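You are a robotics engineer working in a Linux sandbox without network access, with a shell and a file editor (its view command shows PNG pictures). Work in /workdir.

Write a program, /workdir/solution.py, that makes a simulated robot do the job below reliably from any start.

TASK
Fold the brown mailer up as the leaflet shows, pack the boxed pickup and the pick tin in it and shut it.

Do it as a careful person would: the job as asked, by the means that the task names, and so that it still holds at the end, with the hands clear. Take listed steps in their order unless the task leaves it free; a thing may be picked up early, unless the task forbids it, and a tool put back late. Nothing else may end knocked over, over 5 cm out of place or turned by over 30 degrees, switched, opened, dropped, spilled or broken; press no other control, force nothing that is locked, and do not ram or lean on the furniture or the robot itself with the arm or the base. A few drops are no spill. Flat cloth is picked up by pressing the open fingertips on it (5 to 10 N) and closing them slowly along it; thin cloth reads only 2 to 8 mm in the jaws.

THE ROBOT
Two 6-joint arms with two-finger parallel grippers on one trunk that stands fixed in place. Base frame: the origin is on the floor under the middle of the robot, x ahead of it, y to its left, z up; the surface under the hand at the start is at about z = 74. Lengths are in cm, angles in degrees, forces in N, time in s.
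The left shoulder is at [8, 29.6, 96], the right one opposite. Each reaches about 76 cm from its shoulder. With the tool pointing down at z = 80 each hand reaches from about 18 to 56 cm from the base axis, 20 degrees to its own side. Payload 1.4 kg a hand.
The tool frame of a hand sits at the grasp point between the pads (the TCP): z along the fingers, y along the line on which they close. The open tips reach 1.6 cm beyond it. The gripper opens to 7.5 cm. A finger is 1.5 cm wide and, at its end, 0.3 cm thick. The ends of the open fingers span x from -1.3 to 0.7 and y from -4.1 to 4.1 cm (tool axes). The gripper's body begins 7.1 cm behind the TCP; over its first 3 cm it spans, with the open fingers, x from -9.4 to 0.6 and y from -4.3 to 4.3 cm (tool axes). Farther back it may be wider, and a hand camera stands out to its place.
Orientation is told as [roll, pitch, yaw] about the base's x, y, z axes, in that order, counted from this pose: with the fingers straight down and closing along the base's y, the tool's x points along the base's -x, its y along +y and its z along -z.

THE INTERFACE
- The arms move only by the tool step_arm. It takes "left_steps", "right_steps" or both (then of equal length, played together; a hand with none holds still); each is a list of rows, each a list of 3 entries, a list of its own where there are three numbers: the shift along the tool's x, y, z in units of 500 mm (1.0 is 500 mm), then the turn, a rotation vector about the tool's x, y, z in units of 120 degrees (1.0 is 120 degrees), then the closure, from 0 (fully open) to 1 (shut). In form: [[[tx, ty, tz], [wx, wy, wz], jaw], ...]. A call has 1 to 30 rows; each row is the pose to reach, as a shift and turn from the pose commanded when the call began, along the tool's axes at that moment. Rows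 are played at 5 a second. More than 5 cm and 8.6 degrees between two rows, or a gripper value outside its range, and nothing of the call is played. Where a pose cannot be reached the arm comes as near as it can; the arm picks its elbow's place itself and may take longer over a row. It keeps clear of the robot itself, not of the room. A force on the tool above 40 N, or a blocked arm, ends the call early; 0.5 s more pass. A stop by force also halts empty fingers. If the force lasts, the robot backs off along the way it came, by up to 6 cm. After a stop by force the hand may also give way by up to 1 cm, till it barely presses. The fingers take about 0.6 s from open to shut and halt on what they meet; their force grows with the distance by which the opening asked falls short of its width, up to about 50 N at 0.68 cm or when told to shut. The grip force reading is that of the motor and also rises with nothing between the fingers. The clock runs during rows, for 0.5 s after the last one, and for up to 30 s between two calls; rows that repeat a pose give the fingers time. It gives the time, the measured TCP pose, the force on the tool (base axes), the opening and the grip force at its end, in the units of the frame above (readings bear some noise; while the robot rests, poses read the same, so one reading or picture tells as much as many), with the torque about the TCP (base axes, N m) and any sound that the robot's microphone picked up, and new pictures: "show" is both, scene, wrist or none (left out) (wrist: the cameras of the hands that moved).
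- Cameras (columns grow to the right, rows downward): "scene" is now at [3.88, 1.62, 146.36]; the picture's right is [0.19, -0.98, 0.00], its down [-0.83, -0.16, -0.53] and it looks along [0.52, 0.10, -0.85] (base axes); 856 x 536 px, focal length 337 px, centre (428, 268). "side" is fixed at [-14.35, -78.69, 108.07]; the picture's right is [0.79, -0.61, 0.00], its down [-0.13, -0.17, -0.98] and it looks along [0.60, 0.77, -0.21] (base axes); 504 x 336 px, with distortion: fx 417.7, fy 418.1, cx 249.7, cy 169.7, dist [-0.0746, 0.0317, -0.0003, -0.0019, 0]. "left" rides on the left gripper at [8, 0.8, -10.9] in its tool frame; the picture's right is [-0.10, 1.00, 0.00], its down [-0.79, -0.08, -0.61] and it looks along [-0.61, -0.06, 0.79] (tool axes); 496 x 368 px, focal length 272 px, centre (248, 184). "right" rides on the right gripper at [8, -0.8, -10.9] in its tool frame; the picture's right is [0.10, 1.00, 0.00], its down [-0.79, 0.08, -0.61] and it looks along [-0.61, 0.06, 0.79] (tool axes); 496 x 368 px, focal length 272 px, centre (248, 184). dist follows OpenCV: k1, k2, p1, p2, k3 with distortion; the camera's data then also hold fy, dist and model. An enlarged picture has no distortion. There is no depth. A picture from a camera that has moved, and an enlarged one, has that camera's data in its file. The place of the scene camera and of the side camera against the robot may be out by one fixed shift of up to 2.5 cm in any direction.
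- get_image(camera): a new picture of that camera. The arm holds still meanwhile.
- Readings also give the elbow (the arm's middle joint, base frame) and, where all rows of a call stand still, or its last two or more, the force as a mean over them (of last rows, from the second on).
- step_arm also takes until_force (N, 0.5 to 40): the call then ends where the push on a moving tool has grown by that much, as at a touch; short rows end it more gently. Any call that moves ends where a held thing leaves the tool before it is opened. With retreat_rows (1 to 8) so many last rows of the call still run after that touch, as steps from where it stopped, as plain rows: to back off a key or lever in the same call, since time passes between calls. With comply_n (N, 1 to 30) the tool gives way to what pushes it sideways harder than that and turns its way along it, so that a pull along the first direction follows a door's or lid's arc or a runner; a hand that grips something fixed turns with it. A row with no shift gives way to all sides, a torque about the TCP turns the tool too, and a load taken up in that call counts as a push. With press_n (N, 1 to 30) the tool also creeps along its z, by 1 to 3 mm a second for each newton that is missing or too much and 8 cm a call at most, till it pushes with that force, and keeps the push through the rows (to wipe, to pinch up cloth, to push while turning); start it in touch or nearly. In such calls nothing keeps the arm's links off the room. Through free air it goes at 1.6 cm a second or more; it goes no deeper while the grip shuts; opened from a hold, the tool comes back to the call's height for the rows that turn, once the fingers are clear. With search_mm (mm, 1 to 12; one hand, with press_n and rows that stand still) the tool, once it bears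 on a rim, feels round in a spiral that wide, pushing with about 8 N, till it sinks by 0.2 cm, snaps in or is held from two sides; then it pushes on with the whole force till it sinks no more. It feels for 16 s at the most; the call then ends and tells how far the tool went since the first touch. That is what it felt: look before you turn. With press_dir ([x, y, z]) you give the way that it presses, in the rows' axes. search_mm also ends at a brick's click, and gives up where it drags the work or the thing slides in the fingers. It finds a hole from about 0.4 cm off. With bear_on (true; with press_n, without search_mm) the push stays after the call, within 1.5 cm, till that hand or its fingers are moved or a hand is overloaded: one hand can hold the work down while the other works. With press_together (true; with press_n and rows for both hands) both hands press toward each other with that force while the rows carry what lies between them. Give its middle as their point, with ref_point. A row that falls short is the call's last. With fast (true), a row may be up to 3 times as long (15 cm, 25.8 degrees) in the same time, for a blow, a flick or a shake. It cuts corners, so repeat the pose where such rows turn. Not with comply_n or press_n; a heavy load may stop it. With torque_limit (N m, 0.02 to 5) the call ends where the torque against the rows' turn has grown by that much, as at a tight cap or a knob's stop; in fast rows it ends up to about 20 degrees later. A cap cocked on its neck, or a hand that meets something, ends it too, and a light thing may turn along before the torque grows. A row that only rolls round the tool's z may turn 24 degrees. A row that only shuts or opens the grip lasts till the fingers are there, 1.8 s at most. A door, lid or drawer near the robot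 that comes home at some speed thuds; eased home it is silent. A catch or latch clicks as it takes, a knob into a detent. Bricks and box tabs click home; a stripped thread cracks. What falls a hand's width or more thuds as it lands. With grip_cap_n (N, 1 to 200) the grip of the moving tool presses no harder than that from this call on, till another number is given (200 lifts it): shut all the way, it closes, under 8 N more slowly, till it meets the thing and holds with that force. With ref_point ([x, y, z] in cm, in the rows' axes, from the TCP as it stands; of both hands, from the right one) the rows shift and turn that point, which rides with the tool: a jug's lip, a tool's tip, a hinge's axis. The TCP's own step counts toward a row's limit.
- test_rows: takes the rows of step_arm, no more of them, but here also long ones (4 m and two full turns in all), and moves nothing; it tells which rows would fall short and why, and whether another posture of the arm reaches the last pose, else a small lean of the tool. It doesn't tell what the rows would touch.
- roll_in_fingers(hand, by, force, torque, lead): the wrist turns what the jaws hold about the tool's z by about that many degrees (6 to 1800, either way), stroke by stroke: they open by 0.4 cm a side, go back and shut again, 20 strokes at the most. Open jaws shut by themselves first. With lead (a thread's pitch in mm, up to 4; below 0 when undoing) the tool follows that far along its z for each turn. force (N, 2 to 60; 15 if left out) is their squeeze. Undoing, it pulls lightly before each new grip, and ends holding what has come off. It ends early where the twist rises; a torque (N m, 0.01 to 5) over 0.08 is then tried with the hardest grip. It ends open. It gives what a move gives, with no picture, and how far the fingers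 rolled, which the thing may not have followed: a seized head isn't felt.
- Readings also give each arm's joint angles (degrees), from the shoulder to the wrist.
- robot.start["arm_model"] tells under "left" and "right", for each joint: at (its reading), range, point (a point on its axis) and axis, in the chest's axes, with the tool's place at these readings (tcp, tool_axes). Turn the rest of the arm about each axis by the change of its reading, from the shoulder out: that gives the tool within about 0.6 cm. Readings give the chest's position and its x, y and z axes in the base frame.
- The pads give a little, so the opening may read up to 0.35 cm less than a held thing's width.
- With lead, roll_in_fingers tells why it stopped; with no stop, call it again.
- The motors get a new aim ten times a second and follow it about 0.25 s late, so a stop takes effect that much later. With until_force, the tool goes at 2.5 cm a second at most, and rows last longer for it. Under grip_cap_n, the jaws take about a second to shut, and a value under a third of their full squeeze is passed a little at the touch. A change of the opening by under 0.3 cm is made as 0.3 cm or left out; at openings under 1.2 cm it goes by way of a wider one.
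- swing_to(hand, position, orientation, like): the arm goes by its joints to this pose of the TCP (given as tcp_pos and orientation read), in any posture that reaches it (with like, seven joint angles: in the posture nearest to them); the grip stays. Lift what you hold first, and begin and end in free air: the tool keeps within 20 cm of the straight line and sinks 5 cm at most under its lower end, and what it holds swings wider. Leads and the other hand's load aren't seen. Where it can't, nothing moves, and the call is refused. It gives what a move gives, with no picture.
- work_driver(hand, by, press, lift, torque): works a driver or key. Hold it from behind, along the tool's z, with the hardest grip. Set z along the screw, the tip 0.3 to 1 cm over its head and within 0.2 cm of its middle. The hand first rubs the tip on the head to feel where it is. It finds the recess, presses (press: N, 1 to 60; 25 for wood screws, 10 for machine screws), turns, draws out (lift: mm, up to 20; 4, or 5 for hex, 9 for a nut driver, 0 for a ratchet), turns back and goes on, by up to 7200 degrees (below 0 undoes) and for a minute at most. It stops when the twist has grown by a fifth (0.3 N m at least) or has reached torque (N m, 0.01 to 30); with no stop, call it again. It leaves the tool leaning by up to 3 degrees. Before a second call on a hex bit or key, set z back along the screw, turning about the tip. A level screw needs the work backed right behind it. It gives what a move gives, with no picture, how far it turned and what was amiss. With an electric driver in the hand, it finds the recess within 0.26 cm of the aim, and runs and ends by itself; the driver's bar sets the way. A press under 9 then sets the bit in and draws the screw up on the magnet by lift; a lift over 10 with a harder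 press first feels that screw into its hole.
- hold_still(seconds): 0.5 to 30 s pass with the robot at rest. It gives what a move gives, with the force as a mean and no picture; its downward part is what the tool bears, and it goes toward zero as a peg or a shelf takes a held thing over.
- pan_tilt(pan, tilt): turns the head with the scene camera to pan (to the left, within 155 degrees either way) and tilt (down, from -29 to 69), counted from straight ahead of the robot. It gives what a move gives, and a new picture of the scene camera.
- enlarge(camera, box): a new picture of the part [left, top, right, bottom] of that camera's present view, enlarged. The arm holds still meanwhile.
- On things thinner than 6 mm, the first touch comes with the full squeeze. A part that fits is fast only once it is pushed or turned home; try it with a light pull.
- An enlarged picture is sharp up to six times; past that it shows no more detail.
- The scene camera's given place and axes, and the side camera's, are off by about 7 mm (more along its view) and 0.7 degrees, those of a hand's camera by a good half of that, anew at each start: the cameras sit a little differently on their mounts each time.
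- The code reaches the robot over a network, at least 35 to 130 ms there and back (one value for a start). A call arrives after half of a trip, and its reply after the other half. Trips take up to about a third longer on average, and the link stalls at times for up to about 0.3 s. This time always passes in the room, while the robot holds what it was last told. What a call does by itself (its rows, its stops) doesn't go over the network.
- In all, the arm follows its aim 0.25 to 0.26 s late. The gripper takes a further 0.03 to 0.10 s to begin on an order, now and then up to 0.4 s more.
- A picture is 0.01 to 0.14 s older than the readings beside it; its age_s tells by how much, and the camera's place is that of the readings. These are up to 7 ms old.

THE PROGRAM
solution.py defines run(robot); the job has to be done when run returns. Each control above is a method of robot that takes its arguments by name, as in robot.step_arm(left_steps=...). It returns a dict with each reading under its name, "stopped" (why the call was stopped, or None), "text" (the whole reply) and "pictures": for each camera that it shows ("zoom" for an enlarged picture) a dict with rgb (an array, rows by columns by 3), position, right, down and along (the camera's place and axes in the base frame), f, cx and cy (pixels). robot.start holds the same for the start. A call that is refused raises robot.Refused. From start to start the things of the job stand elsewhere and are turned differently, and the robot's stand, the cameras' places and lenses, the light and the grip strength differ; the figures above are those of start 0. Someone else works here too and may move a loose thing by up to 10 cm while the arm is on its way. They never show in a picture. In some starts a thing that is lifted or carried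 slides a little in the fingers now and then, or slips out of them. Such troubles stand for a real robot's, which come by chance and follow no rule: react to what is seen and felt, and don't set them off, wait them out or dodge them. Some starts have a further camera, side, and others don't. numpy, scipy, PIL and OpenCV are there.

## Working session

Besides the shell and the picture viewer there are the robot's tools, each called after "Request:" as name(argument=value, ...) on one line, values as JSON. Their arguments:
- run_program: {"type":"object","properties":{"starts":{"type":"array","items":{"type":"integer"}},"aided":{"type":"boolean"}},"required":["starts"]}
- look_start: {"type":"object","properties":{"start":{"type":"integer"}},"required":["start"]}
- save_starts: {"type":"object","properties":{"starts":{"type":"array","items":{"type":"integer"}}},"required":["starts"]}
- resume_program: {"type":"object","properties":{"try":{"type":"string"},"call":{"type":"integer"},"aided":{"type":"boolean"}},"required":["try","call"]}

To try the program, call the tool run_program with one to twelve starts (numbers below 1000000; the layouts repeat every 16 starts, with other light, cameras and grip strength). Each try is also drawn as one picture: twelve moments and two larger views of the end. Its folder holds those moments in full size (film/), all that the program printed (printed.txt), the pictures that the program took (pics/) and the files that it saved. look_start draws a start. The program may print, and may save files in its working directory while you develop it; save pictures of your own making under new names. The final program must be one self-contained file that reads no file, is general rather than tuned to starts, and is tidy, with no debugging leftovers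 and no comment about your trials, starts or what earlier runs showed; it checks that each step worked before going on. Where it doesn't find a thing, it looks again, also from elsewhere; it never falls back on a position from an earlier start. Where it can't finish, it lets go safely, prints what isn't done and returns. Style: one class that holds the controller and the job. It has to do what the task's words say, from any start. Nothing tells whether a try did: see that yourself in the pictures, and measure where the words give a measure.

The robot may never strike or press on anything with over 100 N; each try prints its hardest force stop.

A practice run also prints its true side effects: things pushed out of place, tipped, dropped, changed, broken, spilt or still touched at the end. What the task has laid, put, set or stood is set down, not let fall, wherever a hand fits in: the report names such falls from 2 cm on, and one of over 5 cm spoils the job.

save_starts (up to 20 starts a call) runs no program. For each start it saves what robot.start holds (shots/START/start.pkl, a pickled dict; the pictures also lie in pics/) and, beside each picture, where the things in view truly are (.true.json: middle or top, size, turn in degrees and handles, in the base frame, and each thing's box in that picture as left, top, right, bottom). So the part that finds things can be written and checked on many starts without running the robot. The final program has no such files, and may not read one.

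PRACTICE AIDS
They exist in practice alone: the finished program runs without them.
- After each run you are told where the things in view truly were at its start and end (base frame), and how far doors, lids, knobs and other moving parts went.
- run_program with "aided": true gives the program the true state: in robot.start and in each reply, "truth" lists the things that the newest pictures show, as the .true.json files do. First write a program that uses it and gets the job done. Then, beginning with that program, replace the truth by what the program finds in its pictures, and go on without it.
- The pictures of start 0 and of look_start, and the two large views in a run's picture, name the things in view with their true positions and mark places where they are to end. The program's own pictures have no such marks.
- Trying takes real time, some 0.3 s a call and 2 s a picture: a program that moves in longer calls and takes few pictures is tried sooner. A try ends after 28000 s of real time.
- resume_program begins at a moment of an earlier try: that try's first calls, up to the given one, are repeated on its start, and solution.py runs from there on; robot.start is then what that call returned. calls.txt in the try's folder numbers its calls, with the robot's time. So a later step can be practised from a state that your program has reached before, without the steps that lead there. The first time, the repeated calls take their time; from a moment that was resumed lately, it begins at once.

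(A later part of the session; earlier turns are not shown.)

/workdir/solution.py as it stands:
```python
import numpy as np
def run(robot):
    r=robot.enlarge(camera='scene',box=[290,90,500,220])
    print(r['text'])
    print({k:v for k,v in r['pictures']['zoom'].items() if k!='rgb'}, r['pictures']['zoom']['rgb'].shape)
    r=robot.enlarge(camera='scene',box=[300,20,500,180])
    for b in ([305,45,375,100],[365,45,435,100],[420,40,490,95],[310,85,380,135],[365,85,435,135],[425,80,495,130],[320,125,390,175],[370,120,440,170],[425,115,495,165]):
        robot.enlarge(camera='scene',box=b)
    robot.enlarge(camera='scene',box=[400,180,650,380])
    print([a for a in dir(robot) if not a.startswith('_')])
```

View /tmp/a.png

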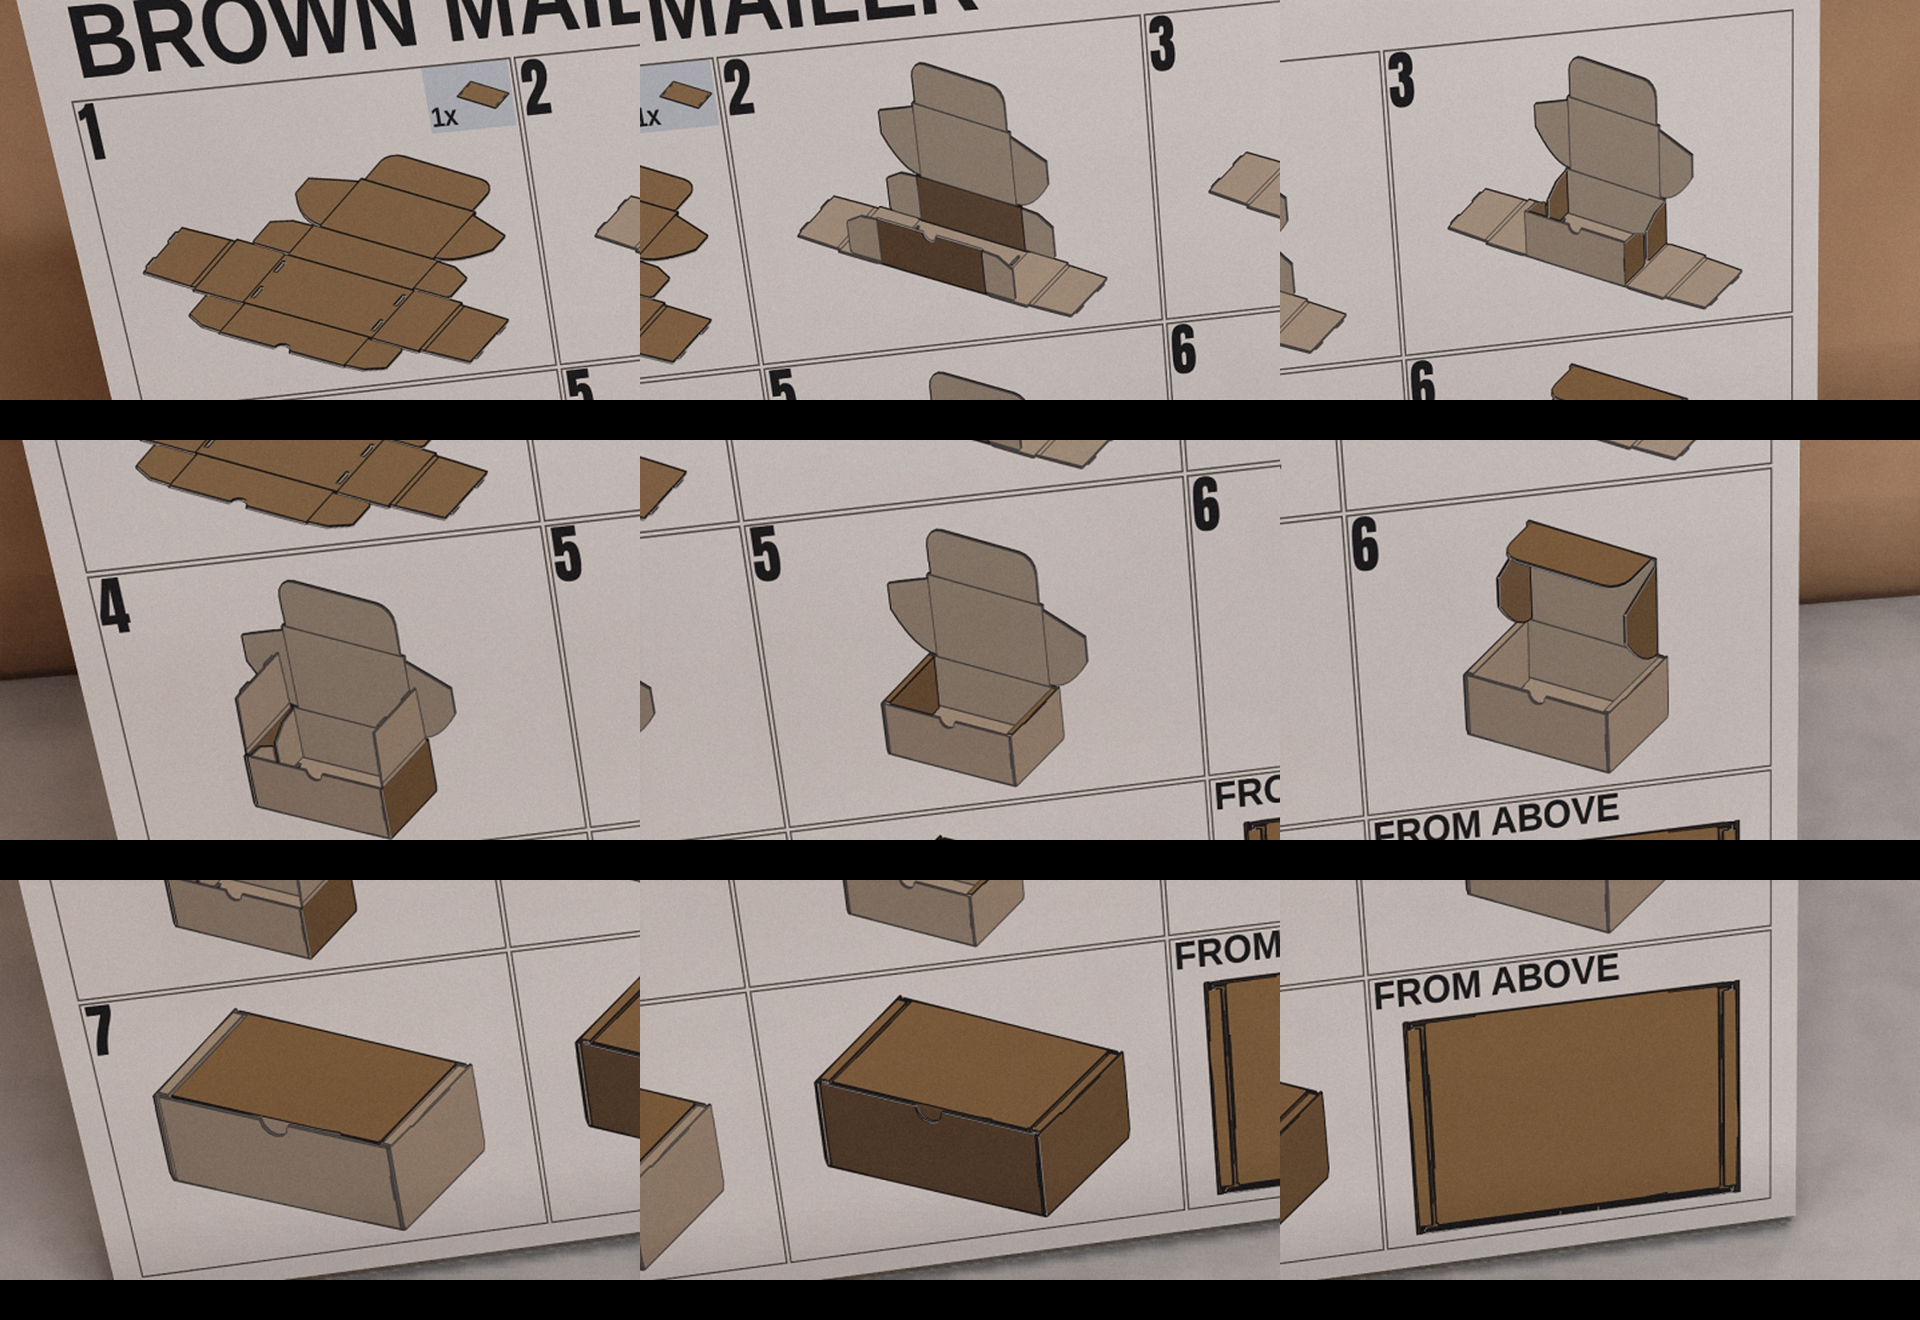

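View /workdir/runs/002_start4/film.png

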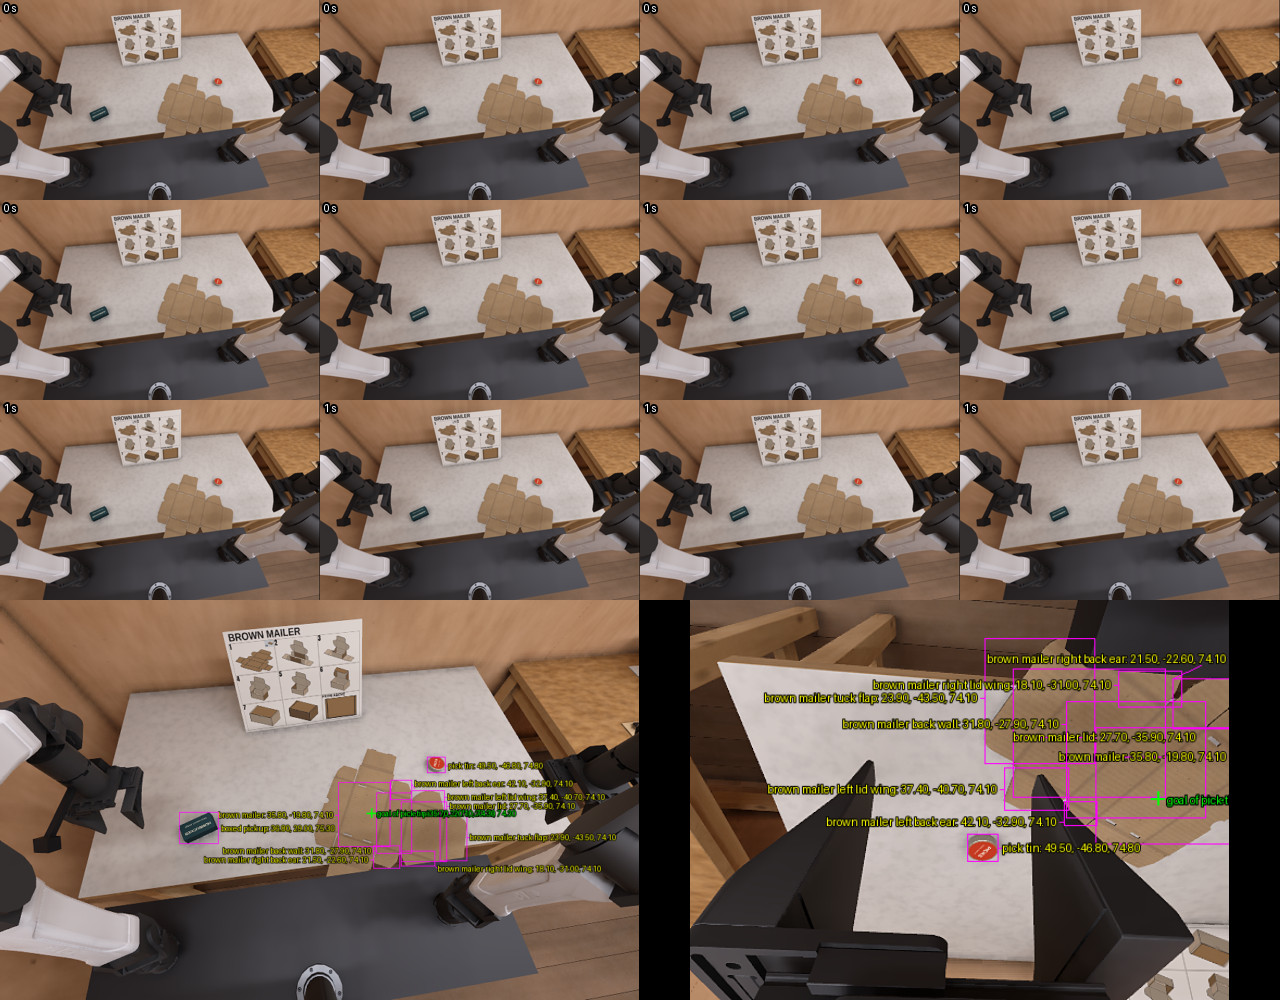

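```bash
cd /workdir; python3 - <<'E'
import json,pickle,glob,numpy as np
from collections import defaultdict
A=defaultdict(lambda: defaultdict(list))
for s in range(16):
    T={}
    for f in glob.glob(f'shots/{s}/pics/*.true.json'):
        for t in json.load(open(f))['things']: T[t['name']]=t
    m=T['brown mailer']; a=np.radians(m['yaw']); c=np.array(m['centre'])
    R=np.array([[np.cos(a),-np.sin(a),0],[np.sin(a),np.cos(a),0],[0,0,1]])
    print(s,len(T),[n[13:] for n in T if n.startswith('brown mailer ')])
    for n,t in T.items():
        if n.startswith('brown mailer '):
            for k in ('centre','pivot','top'):
                if k in t: A[n][k].append(R.T@(np.array(t[k])-c))
            if 'handles' in t: A[n]['handle'].append(R.T@(np.array(t['handles'][0])-c))
            if 'axis' in t: A[n]['axis'].append(R.T@np.array(t['axis']))
for n in A:
    print(n, {k:(np.round(np.mean(v,0),2).tolist(),len(v)) for k,v in A[n].items()})
E
```

```text
0 16 ['inside', 'front wall', 'left front ear', 'right front ear', 'left outer wall', 'left wall top', 'left inner wall', 'right outer wall', 'back wall', 'left back ear', 'right wall top', 'right inner wall', 'right back ear']
1 16 ['inside', 'left back ear', 'left lid wing', 'left outer wall', 'back wall', 'lid', 'left wall top', 'left inner wall', 'tuck flap', 'left front ear', 'right lid wing', 'right back ear', 'front wall']
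2 16 ['inside', 'right wall top', 'right outer wall', 'right inner wall', 'right front ear', 'right back ear', 'front wall', 'back wall', 'right lid wing', 'lid', 'left front ear', 'left outer wall', 'left back ear']
3 16 ['inside', 'right wall top', 'right outer wall', 'right inner wall', 'right front ear', 'right back ear', 'front wall', 'back wall', 'right lid wing', 'tuck flap', 'lid', 'left front ear', 'left outer wall']
4 11 ['inside', 'tuck flap', 'lid', 'right lid wing', 'left lid wing', 'back wall', 'right back ear', 'left back ear']
5 16 ['inside', 'left front ear', 'front wall', 'left outer wall', 'left wall top', 'left inner wall', 'right front ear', 'right inner wall', 'left back ear', 'right wall top', 'right outer wall', 'back wall', 'right back ear']
6 16 ['inside', 'right back ear', 'right wall top', 'right outer wall', 'right inner wall', 'right lid wing', 'back wall', 'right front ear', 'lid', 'front wall', 'tuck flap', 'left back ear', 'left lid wing']
7 12 ['inside', 'right inner wall', 'right wall top', 'left inner wall', 'right outer wall', 'right front ear', 'left wall top', 'right back ear', 'left outer wall']
8 16 ['inside', 'right front ear', 'front wall', 'right outer wall', 'right wall top', 'right inner wall', 'right back ear', 'left front ear', 'left inner wall', 'back wall', 'left outer wall', 'left wall top', 'right lid wing']
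9 16 ['inside', 'front wall', 'left front ear', 'left outer wall', 'right front ear', 'left wall top', 'left inner wall', 'right outer wall', 'left back ear', 'back wall', 'right wall top', 'right back ear', 'right inner wall']
10 16 ['inside', 'right outer wall', 'right wall top', 'right inner wall', 'right back ear', 'right front ear', 'back wall', 'front wall', 'right lid wing', 'lid', 'left inner wall', 'left outer wall', 'left back ear']
11 16 ['inside', 'left front ear', 'left outer wall', 'right front ear', 'right outer wall', 'left wall top', 'front wall', 'right wall top', 'left inner wall', 'right inner wall', 'right back ear', 'left back ear', 'back wall']
12 16 ['inside', 'left back ear', 'left outer wall', 'left wall top', 'left lid wing', 'left inner wall', 'back wall', 'lid', 'left front ear', 'right outer wall', 'right wall top', 'right front ear', 'right inner wall']
13 16 ['inside', 'left outer wall', 'left wall top', 'left front ear', 'left inner wall', 'left back ear', 'front wall', 'back wall', 'right wall top', 'right inner wall', 'right front ear', 'right outer wall', 'left lid wing']
14 16 ['inside', 'right wall top', 'right inner wall', 'right outer wall', 'left front ear', 'right front ear', 'right back ear', 'left wall top', 'left outer wall', 'left inner wall', 'front wall', 'right lid wing', 'back wall']
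15 16 ['inside', 'front wall', 'left front ear', 'left outer wall', 'left wall top', 'right front ear', 'left inner wall', 'back wall', 'left back ear', 'right outer wall', 'right wall top', 'right back ear', 'right inner wall']
brown mailer inside {'top': ([-0.01, 0.4, 0.2], 16)}
brown mailer front wall {'centre': ([-0.02, -9.04, 0.0], 13), 'pivot': ([-0.0, -5.63, 0.0], 13), 'axis': ([-1.0, 0.0, 0.0], 13)}
brown mailer left front ear {'centre': ([-11.53, -8.93, 0.0], 12), 'pivot': ([-9.03, -9.15, 0.0], 12), 'handle': ([-13.47, -8.53, 0.0], 12), 'axis': ([0.0, 1.0, 0.0], 12)}
brown mailer right front ear {'centre': ([11.47, -8.99, 0.0], 14), 'pivot': ([8.95, -9.19, 0.0], 14), 'handle': ([13.41, -8.61, 0.0], 14), 'axis': ([-0.0, -1.0, 0.0], 14)}
brown mailer left outer wall {'centre': ([-12.8, 0.05, 0.0], 14), 'pivot': ([-9.35, 0.04, 0.0], 14), 'axis': ([0.0, 1.0, 0.0], 14)}
brown mailer left wall top {'centre': ([-16.58, 0.04, 0.0], 11), 'pivot': ([-16.24, 0.05, 0.0], 11), 'axis': ([0.0, 1.0, 0.0], 11)}
brown mailer left inner wall {'centre': ([-20.31, 0.05, 0.0], 12), 'pivot': ([-16.91, 0.04, 0.0], 12), 'handle': ([-22.95, 0.06, 0.0], 12), 'axis': ([0.0, 1.0, 0.0], 12)}
brown mailer right outer wall {'centre': ([12.79, -0.02, 0.0], 14), 'pivot': ([9.32, -0.03, 0.0], 14), 'axis': ([-0.0, -1.0, 0.0], 14)}
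brown mailer back wall {'centre': ([0.01, 9.13, 0.0], 15), 'pivot': ([0.01, 5.65, 0.0], 15), 'axis': ([1.0, -0.0, 0.0], 15)}
brown mailer left back ear {'centre': ([-11.49, 8.97, 0.0], 12), 'pivot': ([-8.97, 9.18, 0.0], 12), 'handle': ([-13.43, 8.61, 0.0], 12), 'axis': ([0.0, 1.0, 0.0], 12)}
brown mailer right wall top {'centre': ([16.57, -0.04, 0.0], 14), 'pivot': ([16.23, -0.04, 0.0], 14), 'axis': ([-0.0, -1.0, 0.0], 14)}
brown mailer right inner wall {'centre': ([20.29, -0.05, 0.0], 14), 'pivot': ([16.92, -0.04, 0.0], 14), 'handle': ([22.94, -0.07, 0.0], 14), 'axis': ([-0.0, -1.0, 0.0], 14)}
brown mailer right back ear {'centre': ([11.53, 8.95, 0.0], 14), 'pivot': ([9.0, 9.15, 0.0], 14), 'handle': ([13.44, 8.56, 0.0], 14), 'axis': ([-0.0, -1.0, 0.0], 14)}
brown mailer left lid wing {'centre': ([-10.77, 18.04, 0.0], 5), 'pivot': ([-8.18, 17.89, 0.0], 5), 'handle': ([-13.39, 19.12, 0.0], 5), 'axis': ([0.0, 1.0, 0.0], 5)}
brown mailer lid {'centre': ([-0.01, 18.04, 0.0], 7), 'pivot': ([0.01, 12.54, 0.0], 7), 'axis': ([1.0, -0.0, 0.0], 7)}
brown mailer tuck flap {'centre': ([-0.06, 26.59, 0.0], 4), 'pivot': ([-0.03, 23.53, 0.0], 4), 'handle': ([-0.08, 28.9, 0.0], 4), 'axis': ([1.0, 0.0, 0.0], 4)}
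brown mailer right lid wing {'centre': ([10.79, 18.01, 0.0], 8), 'pivot': ([8.23, 17.88, 0.0], 8), 'handle': ([13.41, 19.1, 0.0], 8), 'axis': ([-0.0, -1.0, 0.0], 8)}
```

View /workdir/runs/002_start4/pics/012_zoom.png

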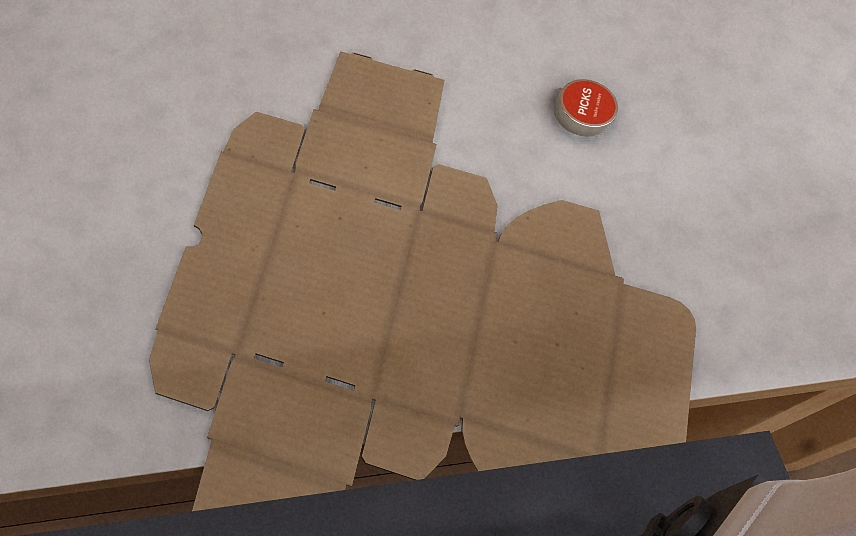

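```bash
mkdir -p /workdir/dev; cd /workdir; cat > dev/util.py <<'E'
import json,pickle,glob,numpy as np,cv2
from PIL import Image
def loadpic(f):
    p=json.load(open(f[:-4]+'.json')); p={k:(np.array(v) if isinstance(v,list) else v) for k,v in p.items()}
    p['rgb']=np.array(Image.open(f).convert('RGB')); return p
def truth(s):
    T={}
    for f in glob.glob(f'/workdir/shots/{s}/pics/*.true.json'):
        for t in json.load(open(f))['things']: T[t['name']]=t
    return T
def proj(p,X):
    d=np.asarray(X,float)-p['position']; z=d@p['along']
    return np.stack([p['cx']+p['f']*(d@p['right'])/z,p['cy']+p['f']*(d@p['down'])/z],-1)
def rect(p,o,ex,ey,xr,yr,res):
    xs=np.arange(xr[0],xr[1],res); ys=np.arange(yr[1],yr[0],-res)
    X,Y=np.meshgrid(xs,ys); P=np.array(o)+X[...,None]*np.array(ex)+Y[...,None]*np.array(ey)
    uv=proj(p,P).astype(np.float32)
    return cv2.remap(p['rgb'],uv[...,0]-.5,uv[...,1]-.5,cv2.INTER_CUBIC)
E
python3 - <<'E'
import sys; sys.path.insert(0,'/workdir/dev')
from util import *
W=np.zeros((4*400,4*500,3),np.uint8)
for s in range(16):
    p=loadpic(f'/workdir/shots/{s}/pics/000_scene.png')
    im=rect(p,[0,0,74],[0,-1,0],[1,0,0],(-75,75),(-10,110),0.3)[:400,:500].copy()
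    for x in range(0,110,20): cv2.line(im,(0,int((110-x)/.3)),(500,int((110-x)/.3)),(0,255,255),1)
    for y in range(-60,61,20): cv2.line(im,(int((75-y)/.3),0),(int((75-y)/.3),400),(0,255,255),1)
    for y in (30,-30): cv2.circle(im,(int((75-y)/.3),int(104/.3)),int(52/.3),(255,0,0),1)
    cv2.putText(im,str(s),(5,25),0,1,(255,255,255),2)
    W[(s//4)*400:(s//4+1)*400,(s%4)*500:(s%4+1)*500]=im
Image.fromarray(W).save('/tmp/a.png')
E
```

```text
(no output)
```

View /tmp/a.png

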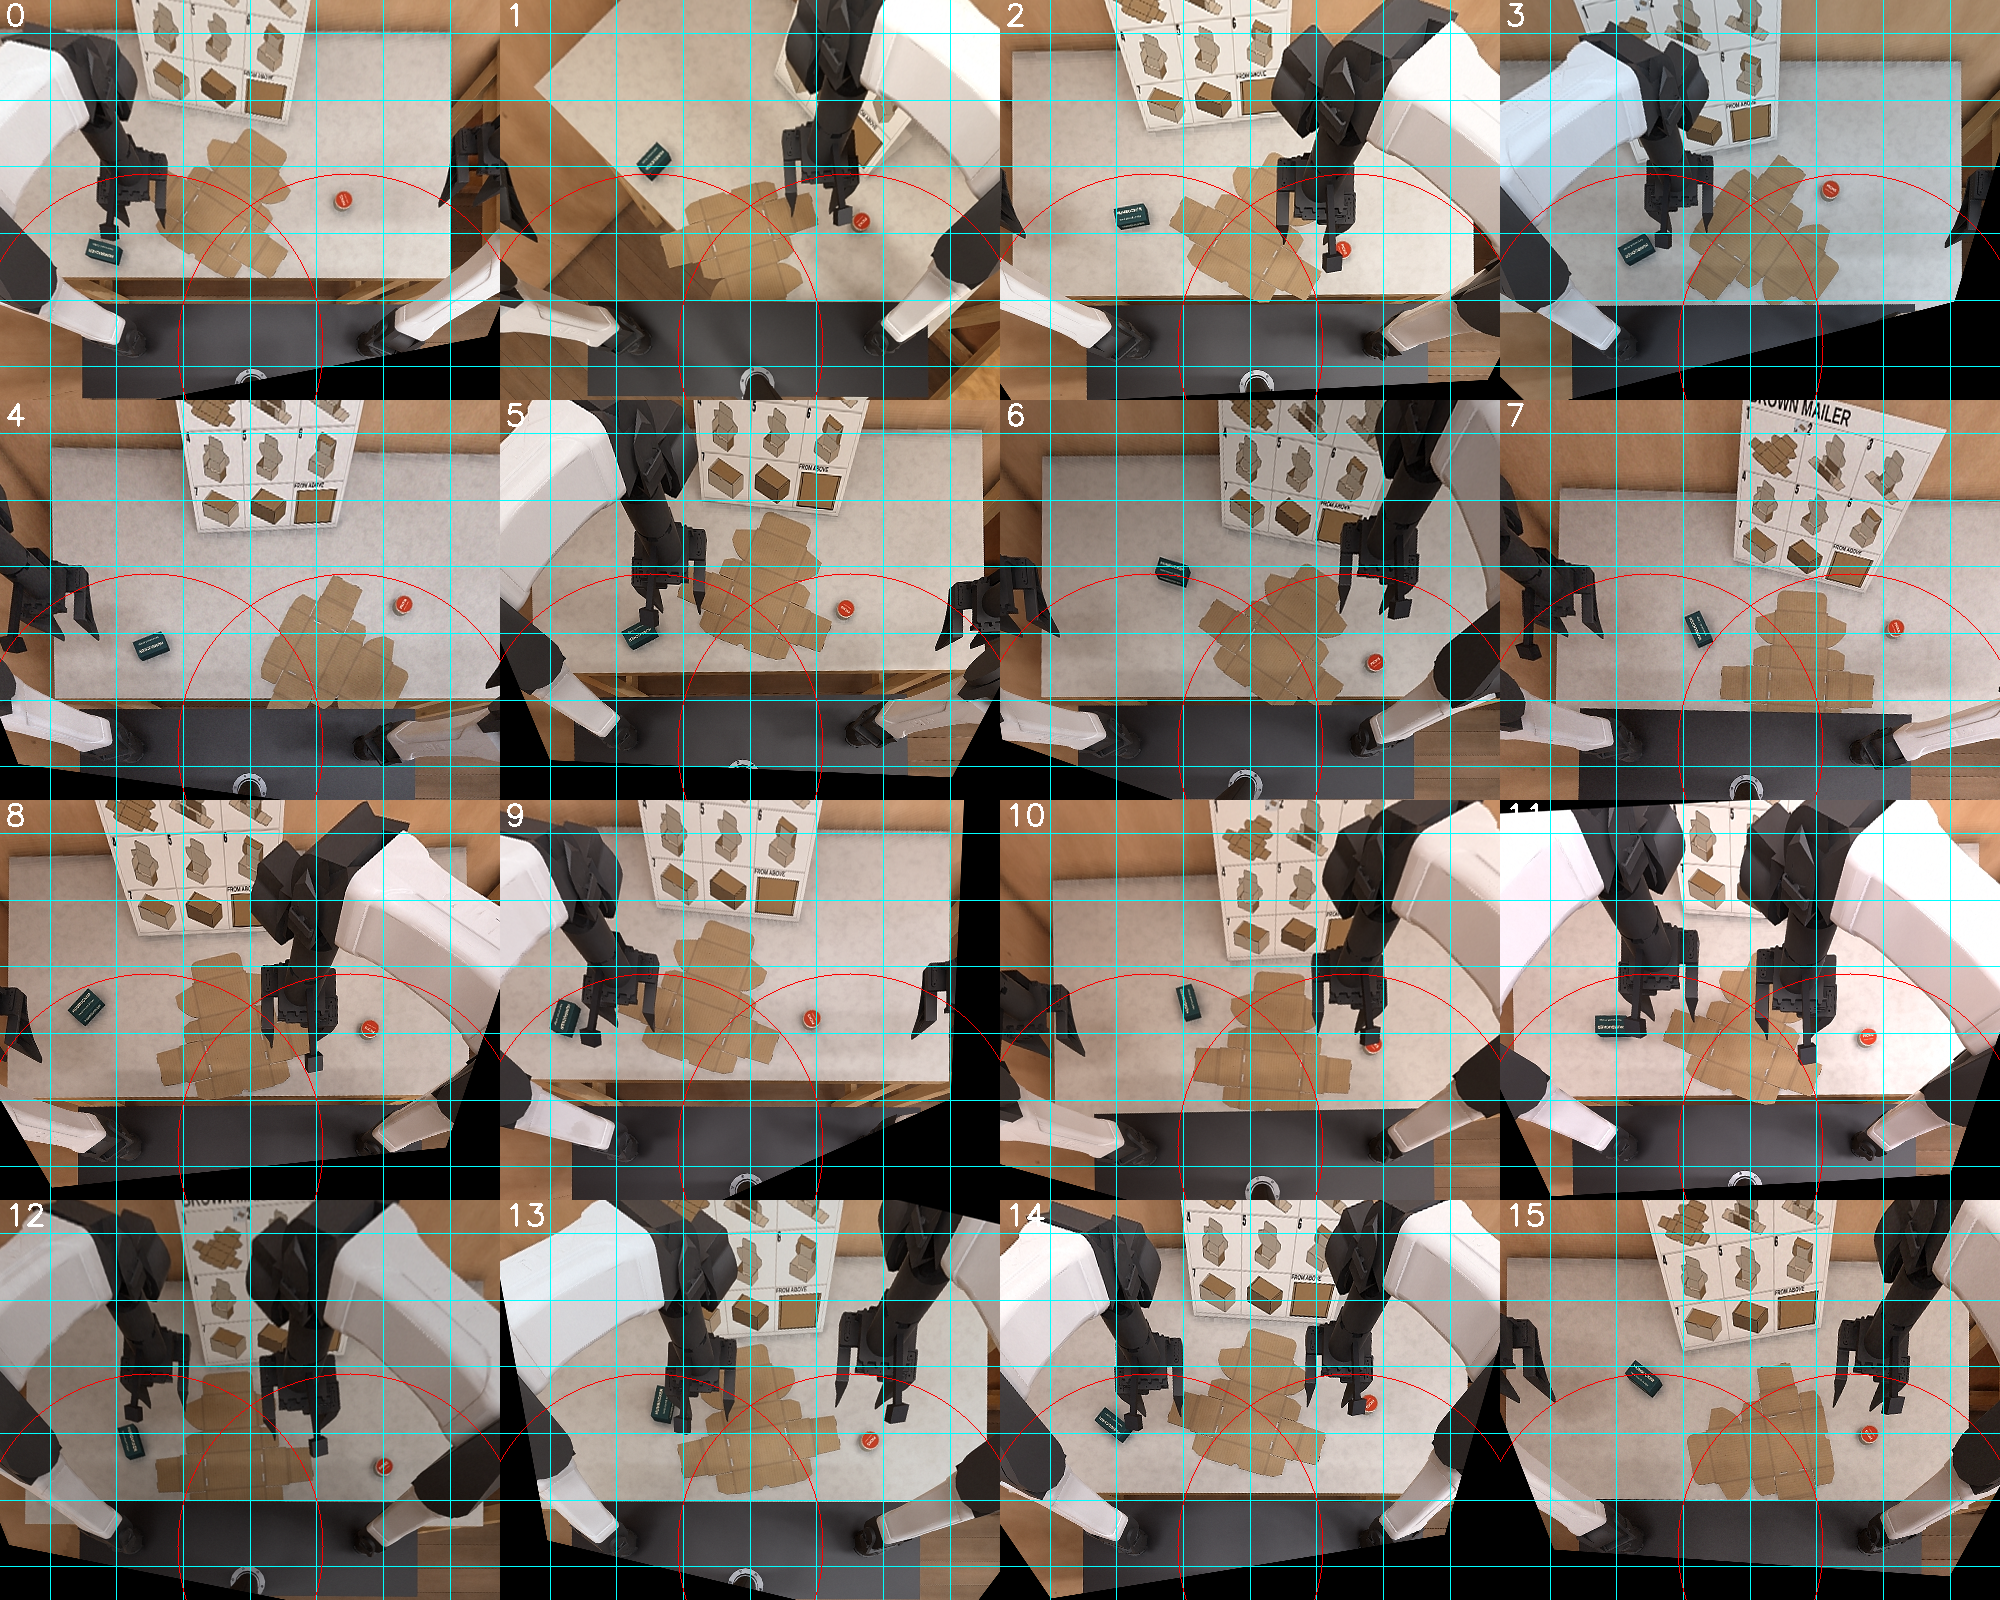

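```bash
cd /workdir; cat > dev/lib0.py <<'E'
import numpy as np, cv2, json
from scipy.spatial.transform import Rotation as Rot
np.set_printoptions(precision=2,suppress=True,linewidth=160)
R0=np.diag([-1.,1,-1])
def rpy(a): return Rot.from_euler('xyz',a,degrees=True).as_matrix()@R0
def torpy(R): return Rot.from_matrix(R@R0).as_euler('xyz',degrees=True)
def rv(v): return Rot.from_rotvec(np.radians(v)).as_matrix()
def ang(R): return np.degrees(Rot.from_matrix(R).as_rotvec())
def A(*v): return np.array(v,float)
def proj(p,X):
    d=np.asarray(X,float)-p['position']; z=d@p['along']
    return np.stack([p['cx']+p['f']*(d@p['right'])/z,p['cy']+p['f']*(d@p['down'])/z],-1)
class Dev:
    def __init__(s,robot):
        s.r=robot; s.st=dict(robot.start); s.cmd={}; s.jaw={}; s.T={}; s.scene=robot.start.get('pictures',{}).get('scene')
        for h in ('left','right'):
            s.cmd[h]=s.pose(h); s.jaw[h]=float(np.clip(1-s.st[h+'_width']/7.5,0,1))
        s.take(robot.start)
    def take(s,r):
        s.st.update(r); s.last=r
        tr=r.get('truth')
        if tr:
            for t in (tr['things'] if isinstance(tr,dict) else tr): s.T[t['name']]=t
        if 'scene' in (r.get('pictures') or {}): s.scene=r['pictures']['scene']
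        return r
    def pose(s,h): return A(*s.st[h+'_tcp_pos']),rpy(s.st[h+'_orientation'])
    def swing(s,h,p,R,**k):
        r=s.take(s.r.swing_to(hand=h,position=[float(x) for x in p],orientation=[float(x) for x in torpy(R)],**k))
        s.cmd[h]=(A(*p),R); return r
    def play(s,paths,**k):
        n=max(len(v) for v in paths.values())
        for i in range(0,n,30):
            kw=dict(k); end={}
            for h,P in paths.items():
                P=list(P)+[P[-1]]*(n-len(P)); P=P[i:i+30]; p0,Rc=s.cmd[h]
                kw[h+'_steps']=[[(Rc.T@(p-p0)/50).tolist(),(ang(Rc.T@R)/120).tolist(),float(j)] for p,R,j in P]; end[h]=P[-1]
            r=s.take(s.r.step_arm(**kw))
            for h,(p,R,j) in end.items(): s.cmd[h]=(p,R); s.jaw[h]=j
            if r['stopped']: print('STOPPED',r['stopped']); break
        return r
    def line(s,h,p,R=None,j=None,v=3.,w=8.,frm=None):
        p0,Rc,j0=frm or (*s.cmd[h],s.jaw[h]); R=Rc if R is None else R; j=j0 if j is None else j; p=A(*p)
        d=ang(Rc.T@R); n=max(1,int(np.ceil(max(np.linalg.norm(p-p0)/v,np.linalg.norm(d)/w))))
        return [(p0+(p-p0)*t,Rc@rv(d*t),j) for t in np.arange(1,n+1)/n]
    def go(s,h,p,R=None,j=None,v=3.,w=8.,**k): return s.play({h:s.line(h,p,R,j,v,w)},**k)
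    def rep(s,h,tag=''):
        p,R=s.pose(h); pc,Rc=s.cmd[h]
        print(tag,h,'cmd',pc,'err',p-pc,'rot',ang(R@Rc.T),'F',A(*s.st[h+'_wrist_force']),'w',s.st[h+'_width'],'q',s.st[h+'_joint angles'])
    def zoom(s,X,half=12):
        uv=proj(s.scene,X); d=np.linalg.norm(A(*X)-s.scene['position']); hw=max(half*s.scene['f']/d,45); hh=hw*536/856
        u=np.clip(uv[0],hw,856-hw); v=np.clip(uv[1],hh,536-hh)
        return s.take(s.r.enlarge(camera='scene',box=[int(u-hw),int(v-hh),int(u+hw),int(v+hh)]))['pictures']['zoom']
E
cat > dev/e1.py <<'E'
def run(robot):
    d=Dev(robot)
    print(robot.start.get('truth'))
    d.take(robot.pan_tilt(pan=0,tilt=62))
    r=d.swing('left',[30,35,95],rpy([0,0,0])); print(r['text']); d.rep('left')
    r=d.swing('right',[35,-10,95],rpy([0,0,0])); print(r['text']);d.rep('right')
    for i in range(3):
        r=d.play({'right':[(*d.cmd['right'],0)]}); d.rep('right')
    print(r['text'],list(r))
    for dp in ([1,0,0],[1,0,0],[-1,0,0],[-1,0,0],[0,0,-1],[0,0,-1],[0,0,1],[0,0,1],[0,1,0],[0,1,0],[0,-1,0],[0,-1,0],[0,0,.2],[0,0,.2],[0,0,.2],[0,0,.2]):
        d.go('right',d.cmd['right'][0]+dp); d.rep('right',str(dp))
    for o,j in (([0,0,0],0),([0,0,90],0),([0,0,90],1),([60,0,0],0),([60,0,0],1),([80,0,0],0)):
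        d.go('right',[32,0,95],rpy(o),j); d.rep('right',str(o)); d.zoom(A(32,0,95)-7*rpy(o)[:,2],22)
    d.go('right',[32,0,90],rpy([0,-80,0]),0); d.rep('right');d.zoom(A(28,0,92),22)
    d.go('right',[40,0,85],rpy([0,0,0]),0,show='wrist'); d.rep('right')
    d.go('right',[40,0,85],rpy([0,0,0]),1,show='wrist'); d.rep('right')
    print(d.last.get('truth'))
E
cat dev/lib0.py dev/e1.py > solution.py
```

```text
(no output)
```

Request:
run_program(starts=[14], aided=true)

```text
start 14: the program ran to its end; ended at 38 s after 38 calls; force stops 0; side effects: none; picture: runs/003_start14/film.png
truly, at the start (base frame, cm): brown mailer middle [41.6, 1.7, 74.1], turned -106.0 degrees; boxed pickup middle [41.5, 41.3, 75.3], turned 51.0 degrees; brown mailer inside top [42.0, 1.6, 74.3], turned -106.0 degrees; pick tin middle [48.2, -34.8, 74.8], turned 138.0 degrees; brown mailer right wall top middle [37.0, -14.2, 74.1], turned to 0.0 degrees (shut 90.0, open 0.0); brown mailer right inner wall middle [36.0, -17.8, 74.1], turned to 0.0 degrees (shut 90.0, open 0.0); brown mailer right outer wall middle [38.1, -10.6, 74.1], turned to -0.0 degrees (shut 90.0, open 0.0); brown mailer left front ear middle [36.2, 15.2, 74.1], turned to -0.0 degrees (shut 90.0, open 0.0); brown mailer right front ear middle [29.8, -6.9, 74.1], turned to -0.0 degrees (shut 90.0, open 0.0); brown mailer right back ear middle [47.0, -11.9, 74.1], turned to 0.0 degrees (shut 90.0, open 0.0); brown mailer left wall top middle [46.2, 17.6, 74.1], turned to 0.0 degrees (shut 90.0, open 0.0); brown mailer left outer wall middle [45.2, 14.0, 74.1], turned to -0.0 degrees (shut 90.0, open 0.0); brown mailer left inner wall middle [47.2, 21.2, 74.1], turned to 0.0 degrees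 (shut 90.0, open 0.0); brown mailer front wall middle [32.9, 4.2, 74.1], turned to 0.0 degrees (shut 90.0, open 0.0); brown mailer right lid wing middle [55.9, -13.7, 74.1], turned to 0.0 degrees (shut 90.0, open 0.0); brown mailer back wall middle [50.4, -0.8, 74.1], turned to -0.0 degrees (shut 90.0, open 0.0)
truly, at the end (base frame, cm): brown mailer middle [41.6, 1.7, 74.1], turned -106.0 degrees; boxed pickup middle [41.5, 41.3, 75.3], turned 51.0 degrees; brown mailer inside top [42.0, 1.6, 74.3], turned -106.0 degrees; pick tin middle [48.2, -34.8, 74.8], turned 138.0 degrees; brown mailer front wall middle [32.9, 4.2, 74.1], turned to 0.0 degrees (shut 90.0, open 0.0); brown mailer back wall middle [50.4, -0.8, 74.1], turned to -0.0 degrees (shut 90.0, open 0.0); brown mailer right outer wall middle [38.1, -10.6, 74.1], turned to -0.0 degrees (shut 90.0, open 0.0); brown mailer right front ear middle [29.8, -6.9, 74.1], turned to -0.0 degrees (shut 90.0, open 0.0); brown mailer right back ear middle [47.0, -11.9, 74.1], turned to 0.0 degrees (shut 90.0, open 0.0); brown mailer right wall top middle [37.0, -14.2, 74.1], turned to 0.0 degrees (shut 90.0, open 0.0); brown mailer left outer wall middle [45.2, 14.0, 74.1], turned to -0.0 degrees (shut 90.0, open 0.0); brown mailer left front ear middle [36.2, 15.2, 74.1], turned to -0.0 degrees (shut 90.0, open 0.0); brown mailer left back ear middle [53.4, 10.3, 74.1], turned to 0.0 degrees (shut 90.0, open 0.0); brown mailer right inner wall middle [36.0, -17.8, 74.1], turned to 0.0 degrees (shut 90.0, open 0.0); brown mailer left wall top middle [46.2, 17.6, 74.1], turned to 0.0 degrees (shut 90.0, open 0.0); brown mailer lid middle [58.9, -3.3, 74.1], turned to -0.0 degrees (shut 90.0, open 0.0)
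truly, parts that move: brown mailer right wall top turns from 90 (shut) to 0 (open) degrees: 0 at the start, 0 to 0 on the way, 0 at the end; brown mailer right inner wall turns from 90 (shut) to 0 (open) degrees: 0 at the start, 0 to 0 on the way, 0 at the end; brown mailer right outer wall turns from 90 (shut) to 0 (open) degrees: -0 at the start, -0 to -0 on the way, -0 at the end; brown mailer left front ear turns from 90 (shut) to 0 (open) degrees: -0 at the start, -0 to -0 on the way, -0 at the end; brown mailer right front ear turns from 90 (shut) to 0 (open) degrees: -0 at the start, -0 to -0 on the way, -0 at the end; brown mailer right back ear turns from 90 (shut) to 0 (open) degrees: 0 at the start, 0 to 0 on the way, 0 at the end; brown mailer left wall top turns from 90 (shut) to 0 (open) degrees: 0 at the start, 0 to 0 on the way, 0 at the end; brown mailer left outer wall turns from 90 (shut) to 0 (open) degrees: -0 at the start, -0 to -0 on the way, -0 at the end
 {'name': 'pick tin', 'centre': [48.2, -34.8, 74.8], 'size': [5.4, 5.4, 1.7], 'yaw': 138.0, 'tilt': 0, 'foot_top_z': [74.0, 75.7]}, {'name': 'brown mailer front wall', 'centre': [32.9, 4.2, 74.1], 'moves': 'turns', 'axis': [0.28, 0.96, 0.0], 'pivot': [36.2, 3.3, 74.1], 'now': 0.0, 'shut_open': [90.0, 0.0]}, {'name': 'brown mailer back wall', 'centre': [50.4, -0.8, 74.1], 'moves': 'turns', 'axis': [-0.28, -0.96, 0.0], 'pivot': [47.0, 0.1, 74.1], 'now': -0.0, 'shut_open': [90.0, 0.0]}, {'name': 'brown mailer right outer wall', 'centre': [38.1, -10.6, 74.1], 'moves': 'turns', 'axis': [-0.96, 0.28, 0.0], 'pivot': [39.0, -7.3, 74.1], 'now': -0.0, 'shut_open': [90.0, 0.0]}, {'name': 'brown mailer right front ear', 'centre': [29.8, -6.9, 74.1], 'handles': [[29.6, -8.8, 74.1]], 'moves': 'turns', 'axis':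 [-0.96, 0.28, 0.0], 'pivot': [30.3, -4.4, 74.1], 'now': -0.0, 'shut_open': [90.0, 0.0]}, {'name': 'brown mailer right back ear', 'centre': [47.0, -11.9, 74.1], 'handles': [[46.1, -13.6, 74.1]], 'moves': 'turns', 'axis': [-0.96, 0.28, 0.0], 'pivot': [47.9, -9.5, 74.1], 'now': 0.0, 'shut_open': [90.0, 0.0]}, {'name': 'brown mailer right wall top', 'centre': [37.0, -14.2, 74.1], 'moves': 'turns', 'axis': [-0.96, 0.28, 0.0], 'pivot': [37.1, -13.9, 74.1], 'now': 0.0, 'shut_open': [90.0, 0.0]}, {'name': 'brown mailer left outer wall', 'centre': [45.2, 14.0, 74.1], 'moves': 'turns', 'axis': [0.96, -0.28, 0.0], 'pivot': [44.2, 10.7, 74.1], 'now': -0.0, 'shut_open': [90.0, 0.0]}, {'name': 'brown mailer left front ear', 'centre': [36.2, 15.2, 74.1], 'handles': [[37.1, 17.0, 74.1]], 'moves': 'turns', 'axis': [0.96, -0.28, 0.0], 'pivot': [35.3, 12.9, 74.1], 'now': -0.0, 'shut_open': [90.0, 0.0]}, {'name': 'brown mailer left back ear', 'centre': [53.4, 10.3, 74.1], 'handles': [[53.6, 12.2, 74.1]], 'moves': 'turns', 'axis': [0.96, -0.28, 0.0], 'pivot': [52.9, 7.8, 74.1], 'now': 0.0, 'shut_open': [90.0, 0.0]}, {'name': 'brown mailer right inner wall', 'centre': [36.0, -17.8, 74.1], 'handles': [[35.2, -20.4, 74.1]], 'moves': 'turns', 'axis': [-0.96, 0.28, 0.0], 'pivot': [36.9, -14.6, 74.1], 'now': 0.0, 'shut_open': [90.0, 0.0]}, {'name': 'brown mailer left wall top', 'centre': [46.2, 17.6, 74.1], 'moves': 'turns', 'axis': [0.96, -0.28, 0.0], 'pivot': [46.1, 17.3, 74.1], 'now': 0.0, 'shut_open': [90.0, 0.0]}, {'name': 'brown mailer lid', 'centre': [58.9, -3.3, 74.1], 'moves': 'turns', 'axis': [-0.28, -0.96, 0.0], 'pivot': [53.7, -1.8, 74.1], 'now': -0.0, 'shut_open': [90.0, 0.0]}]
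```

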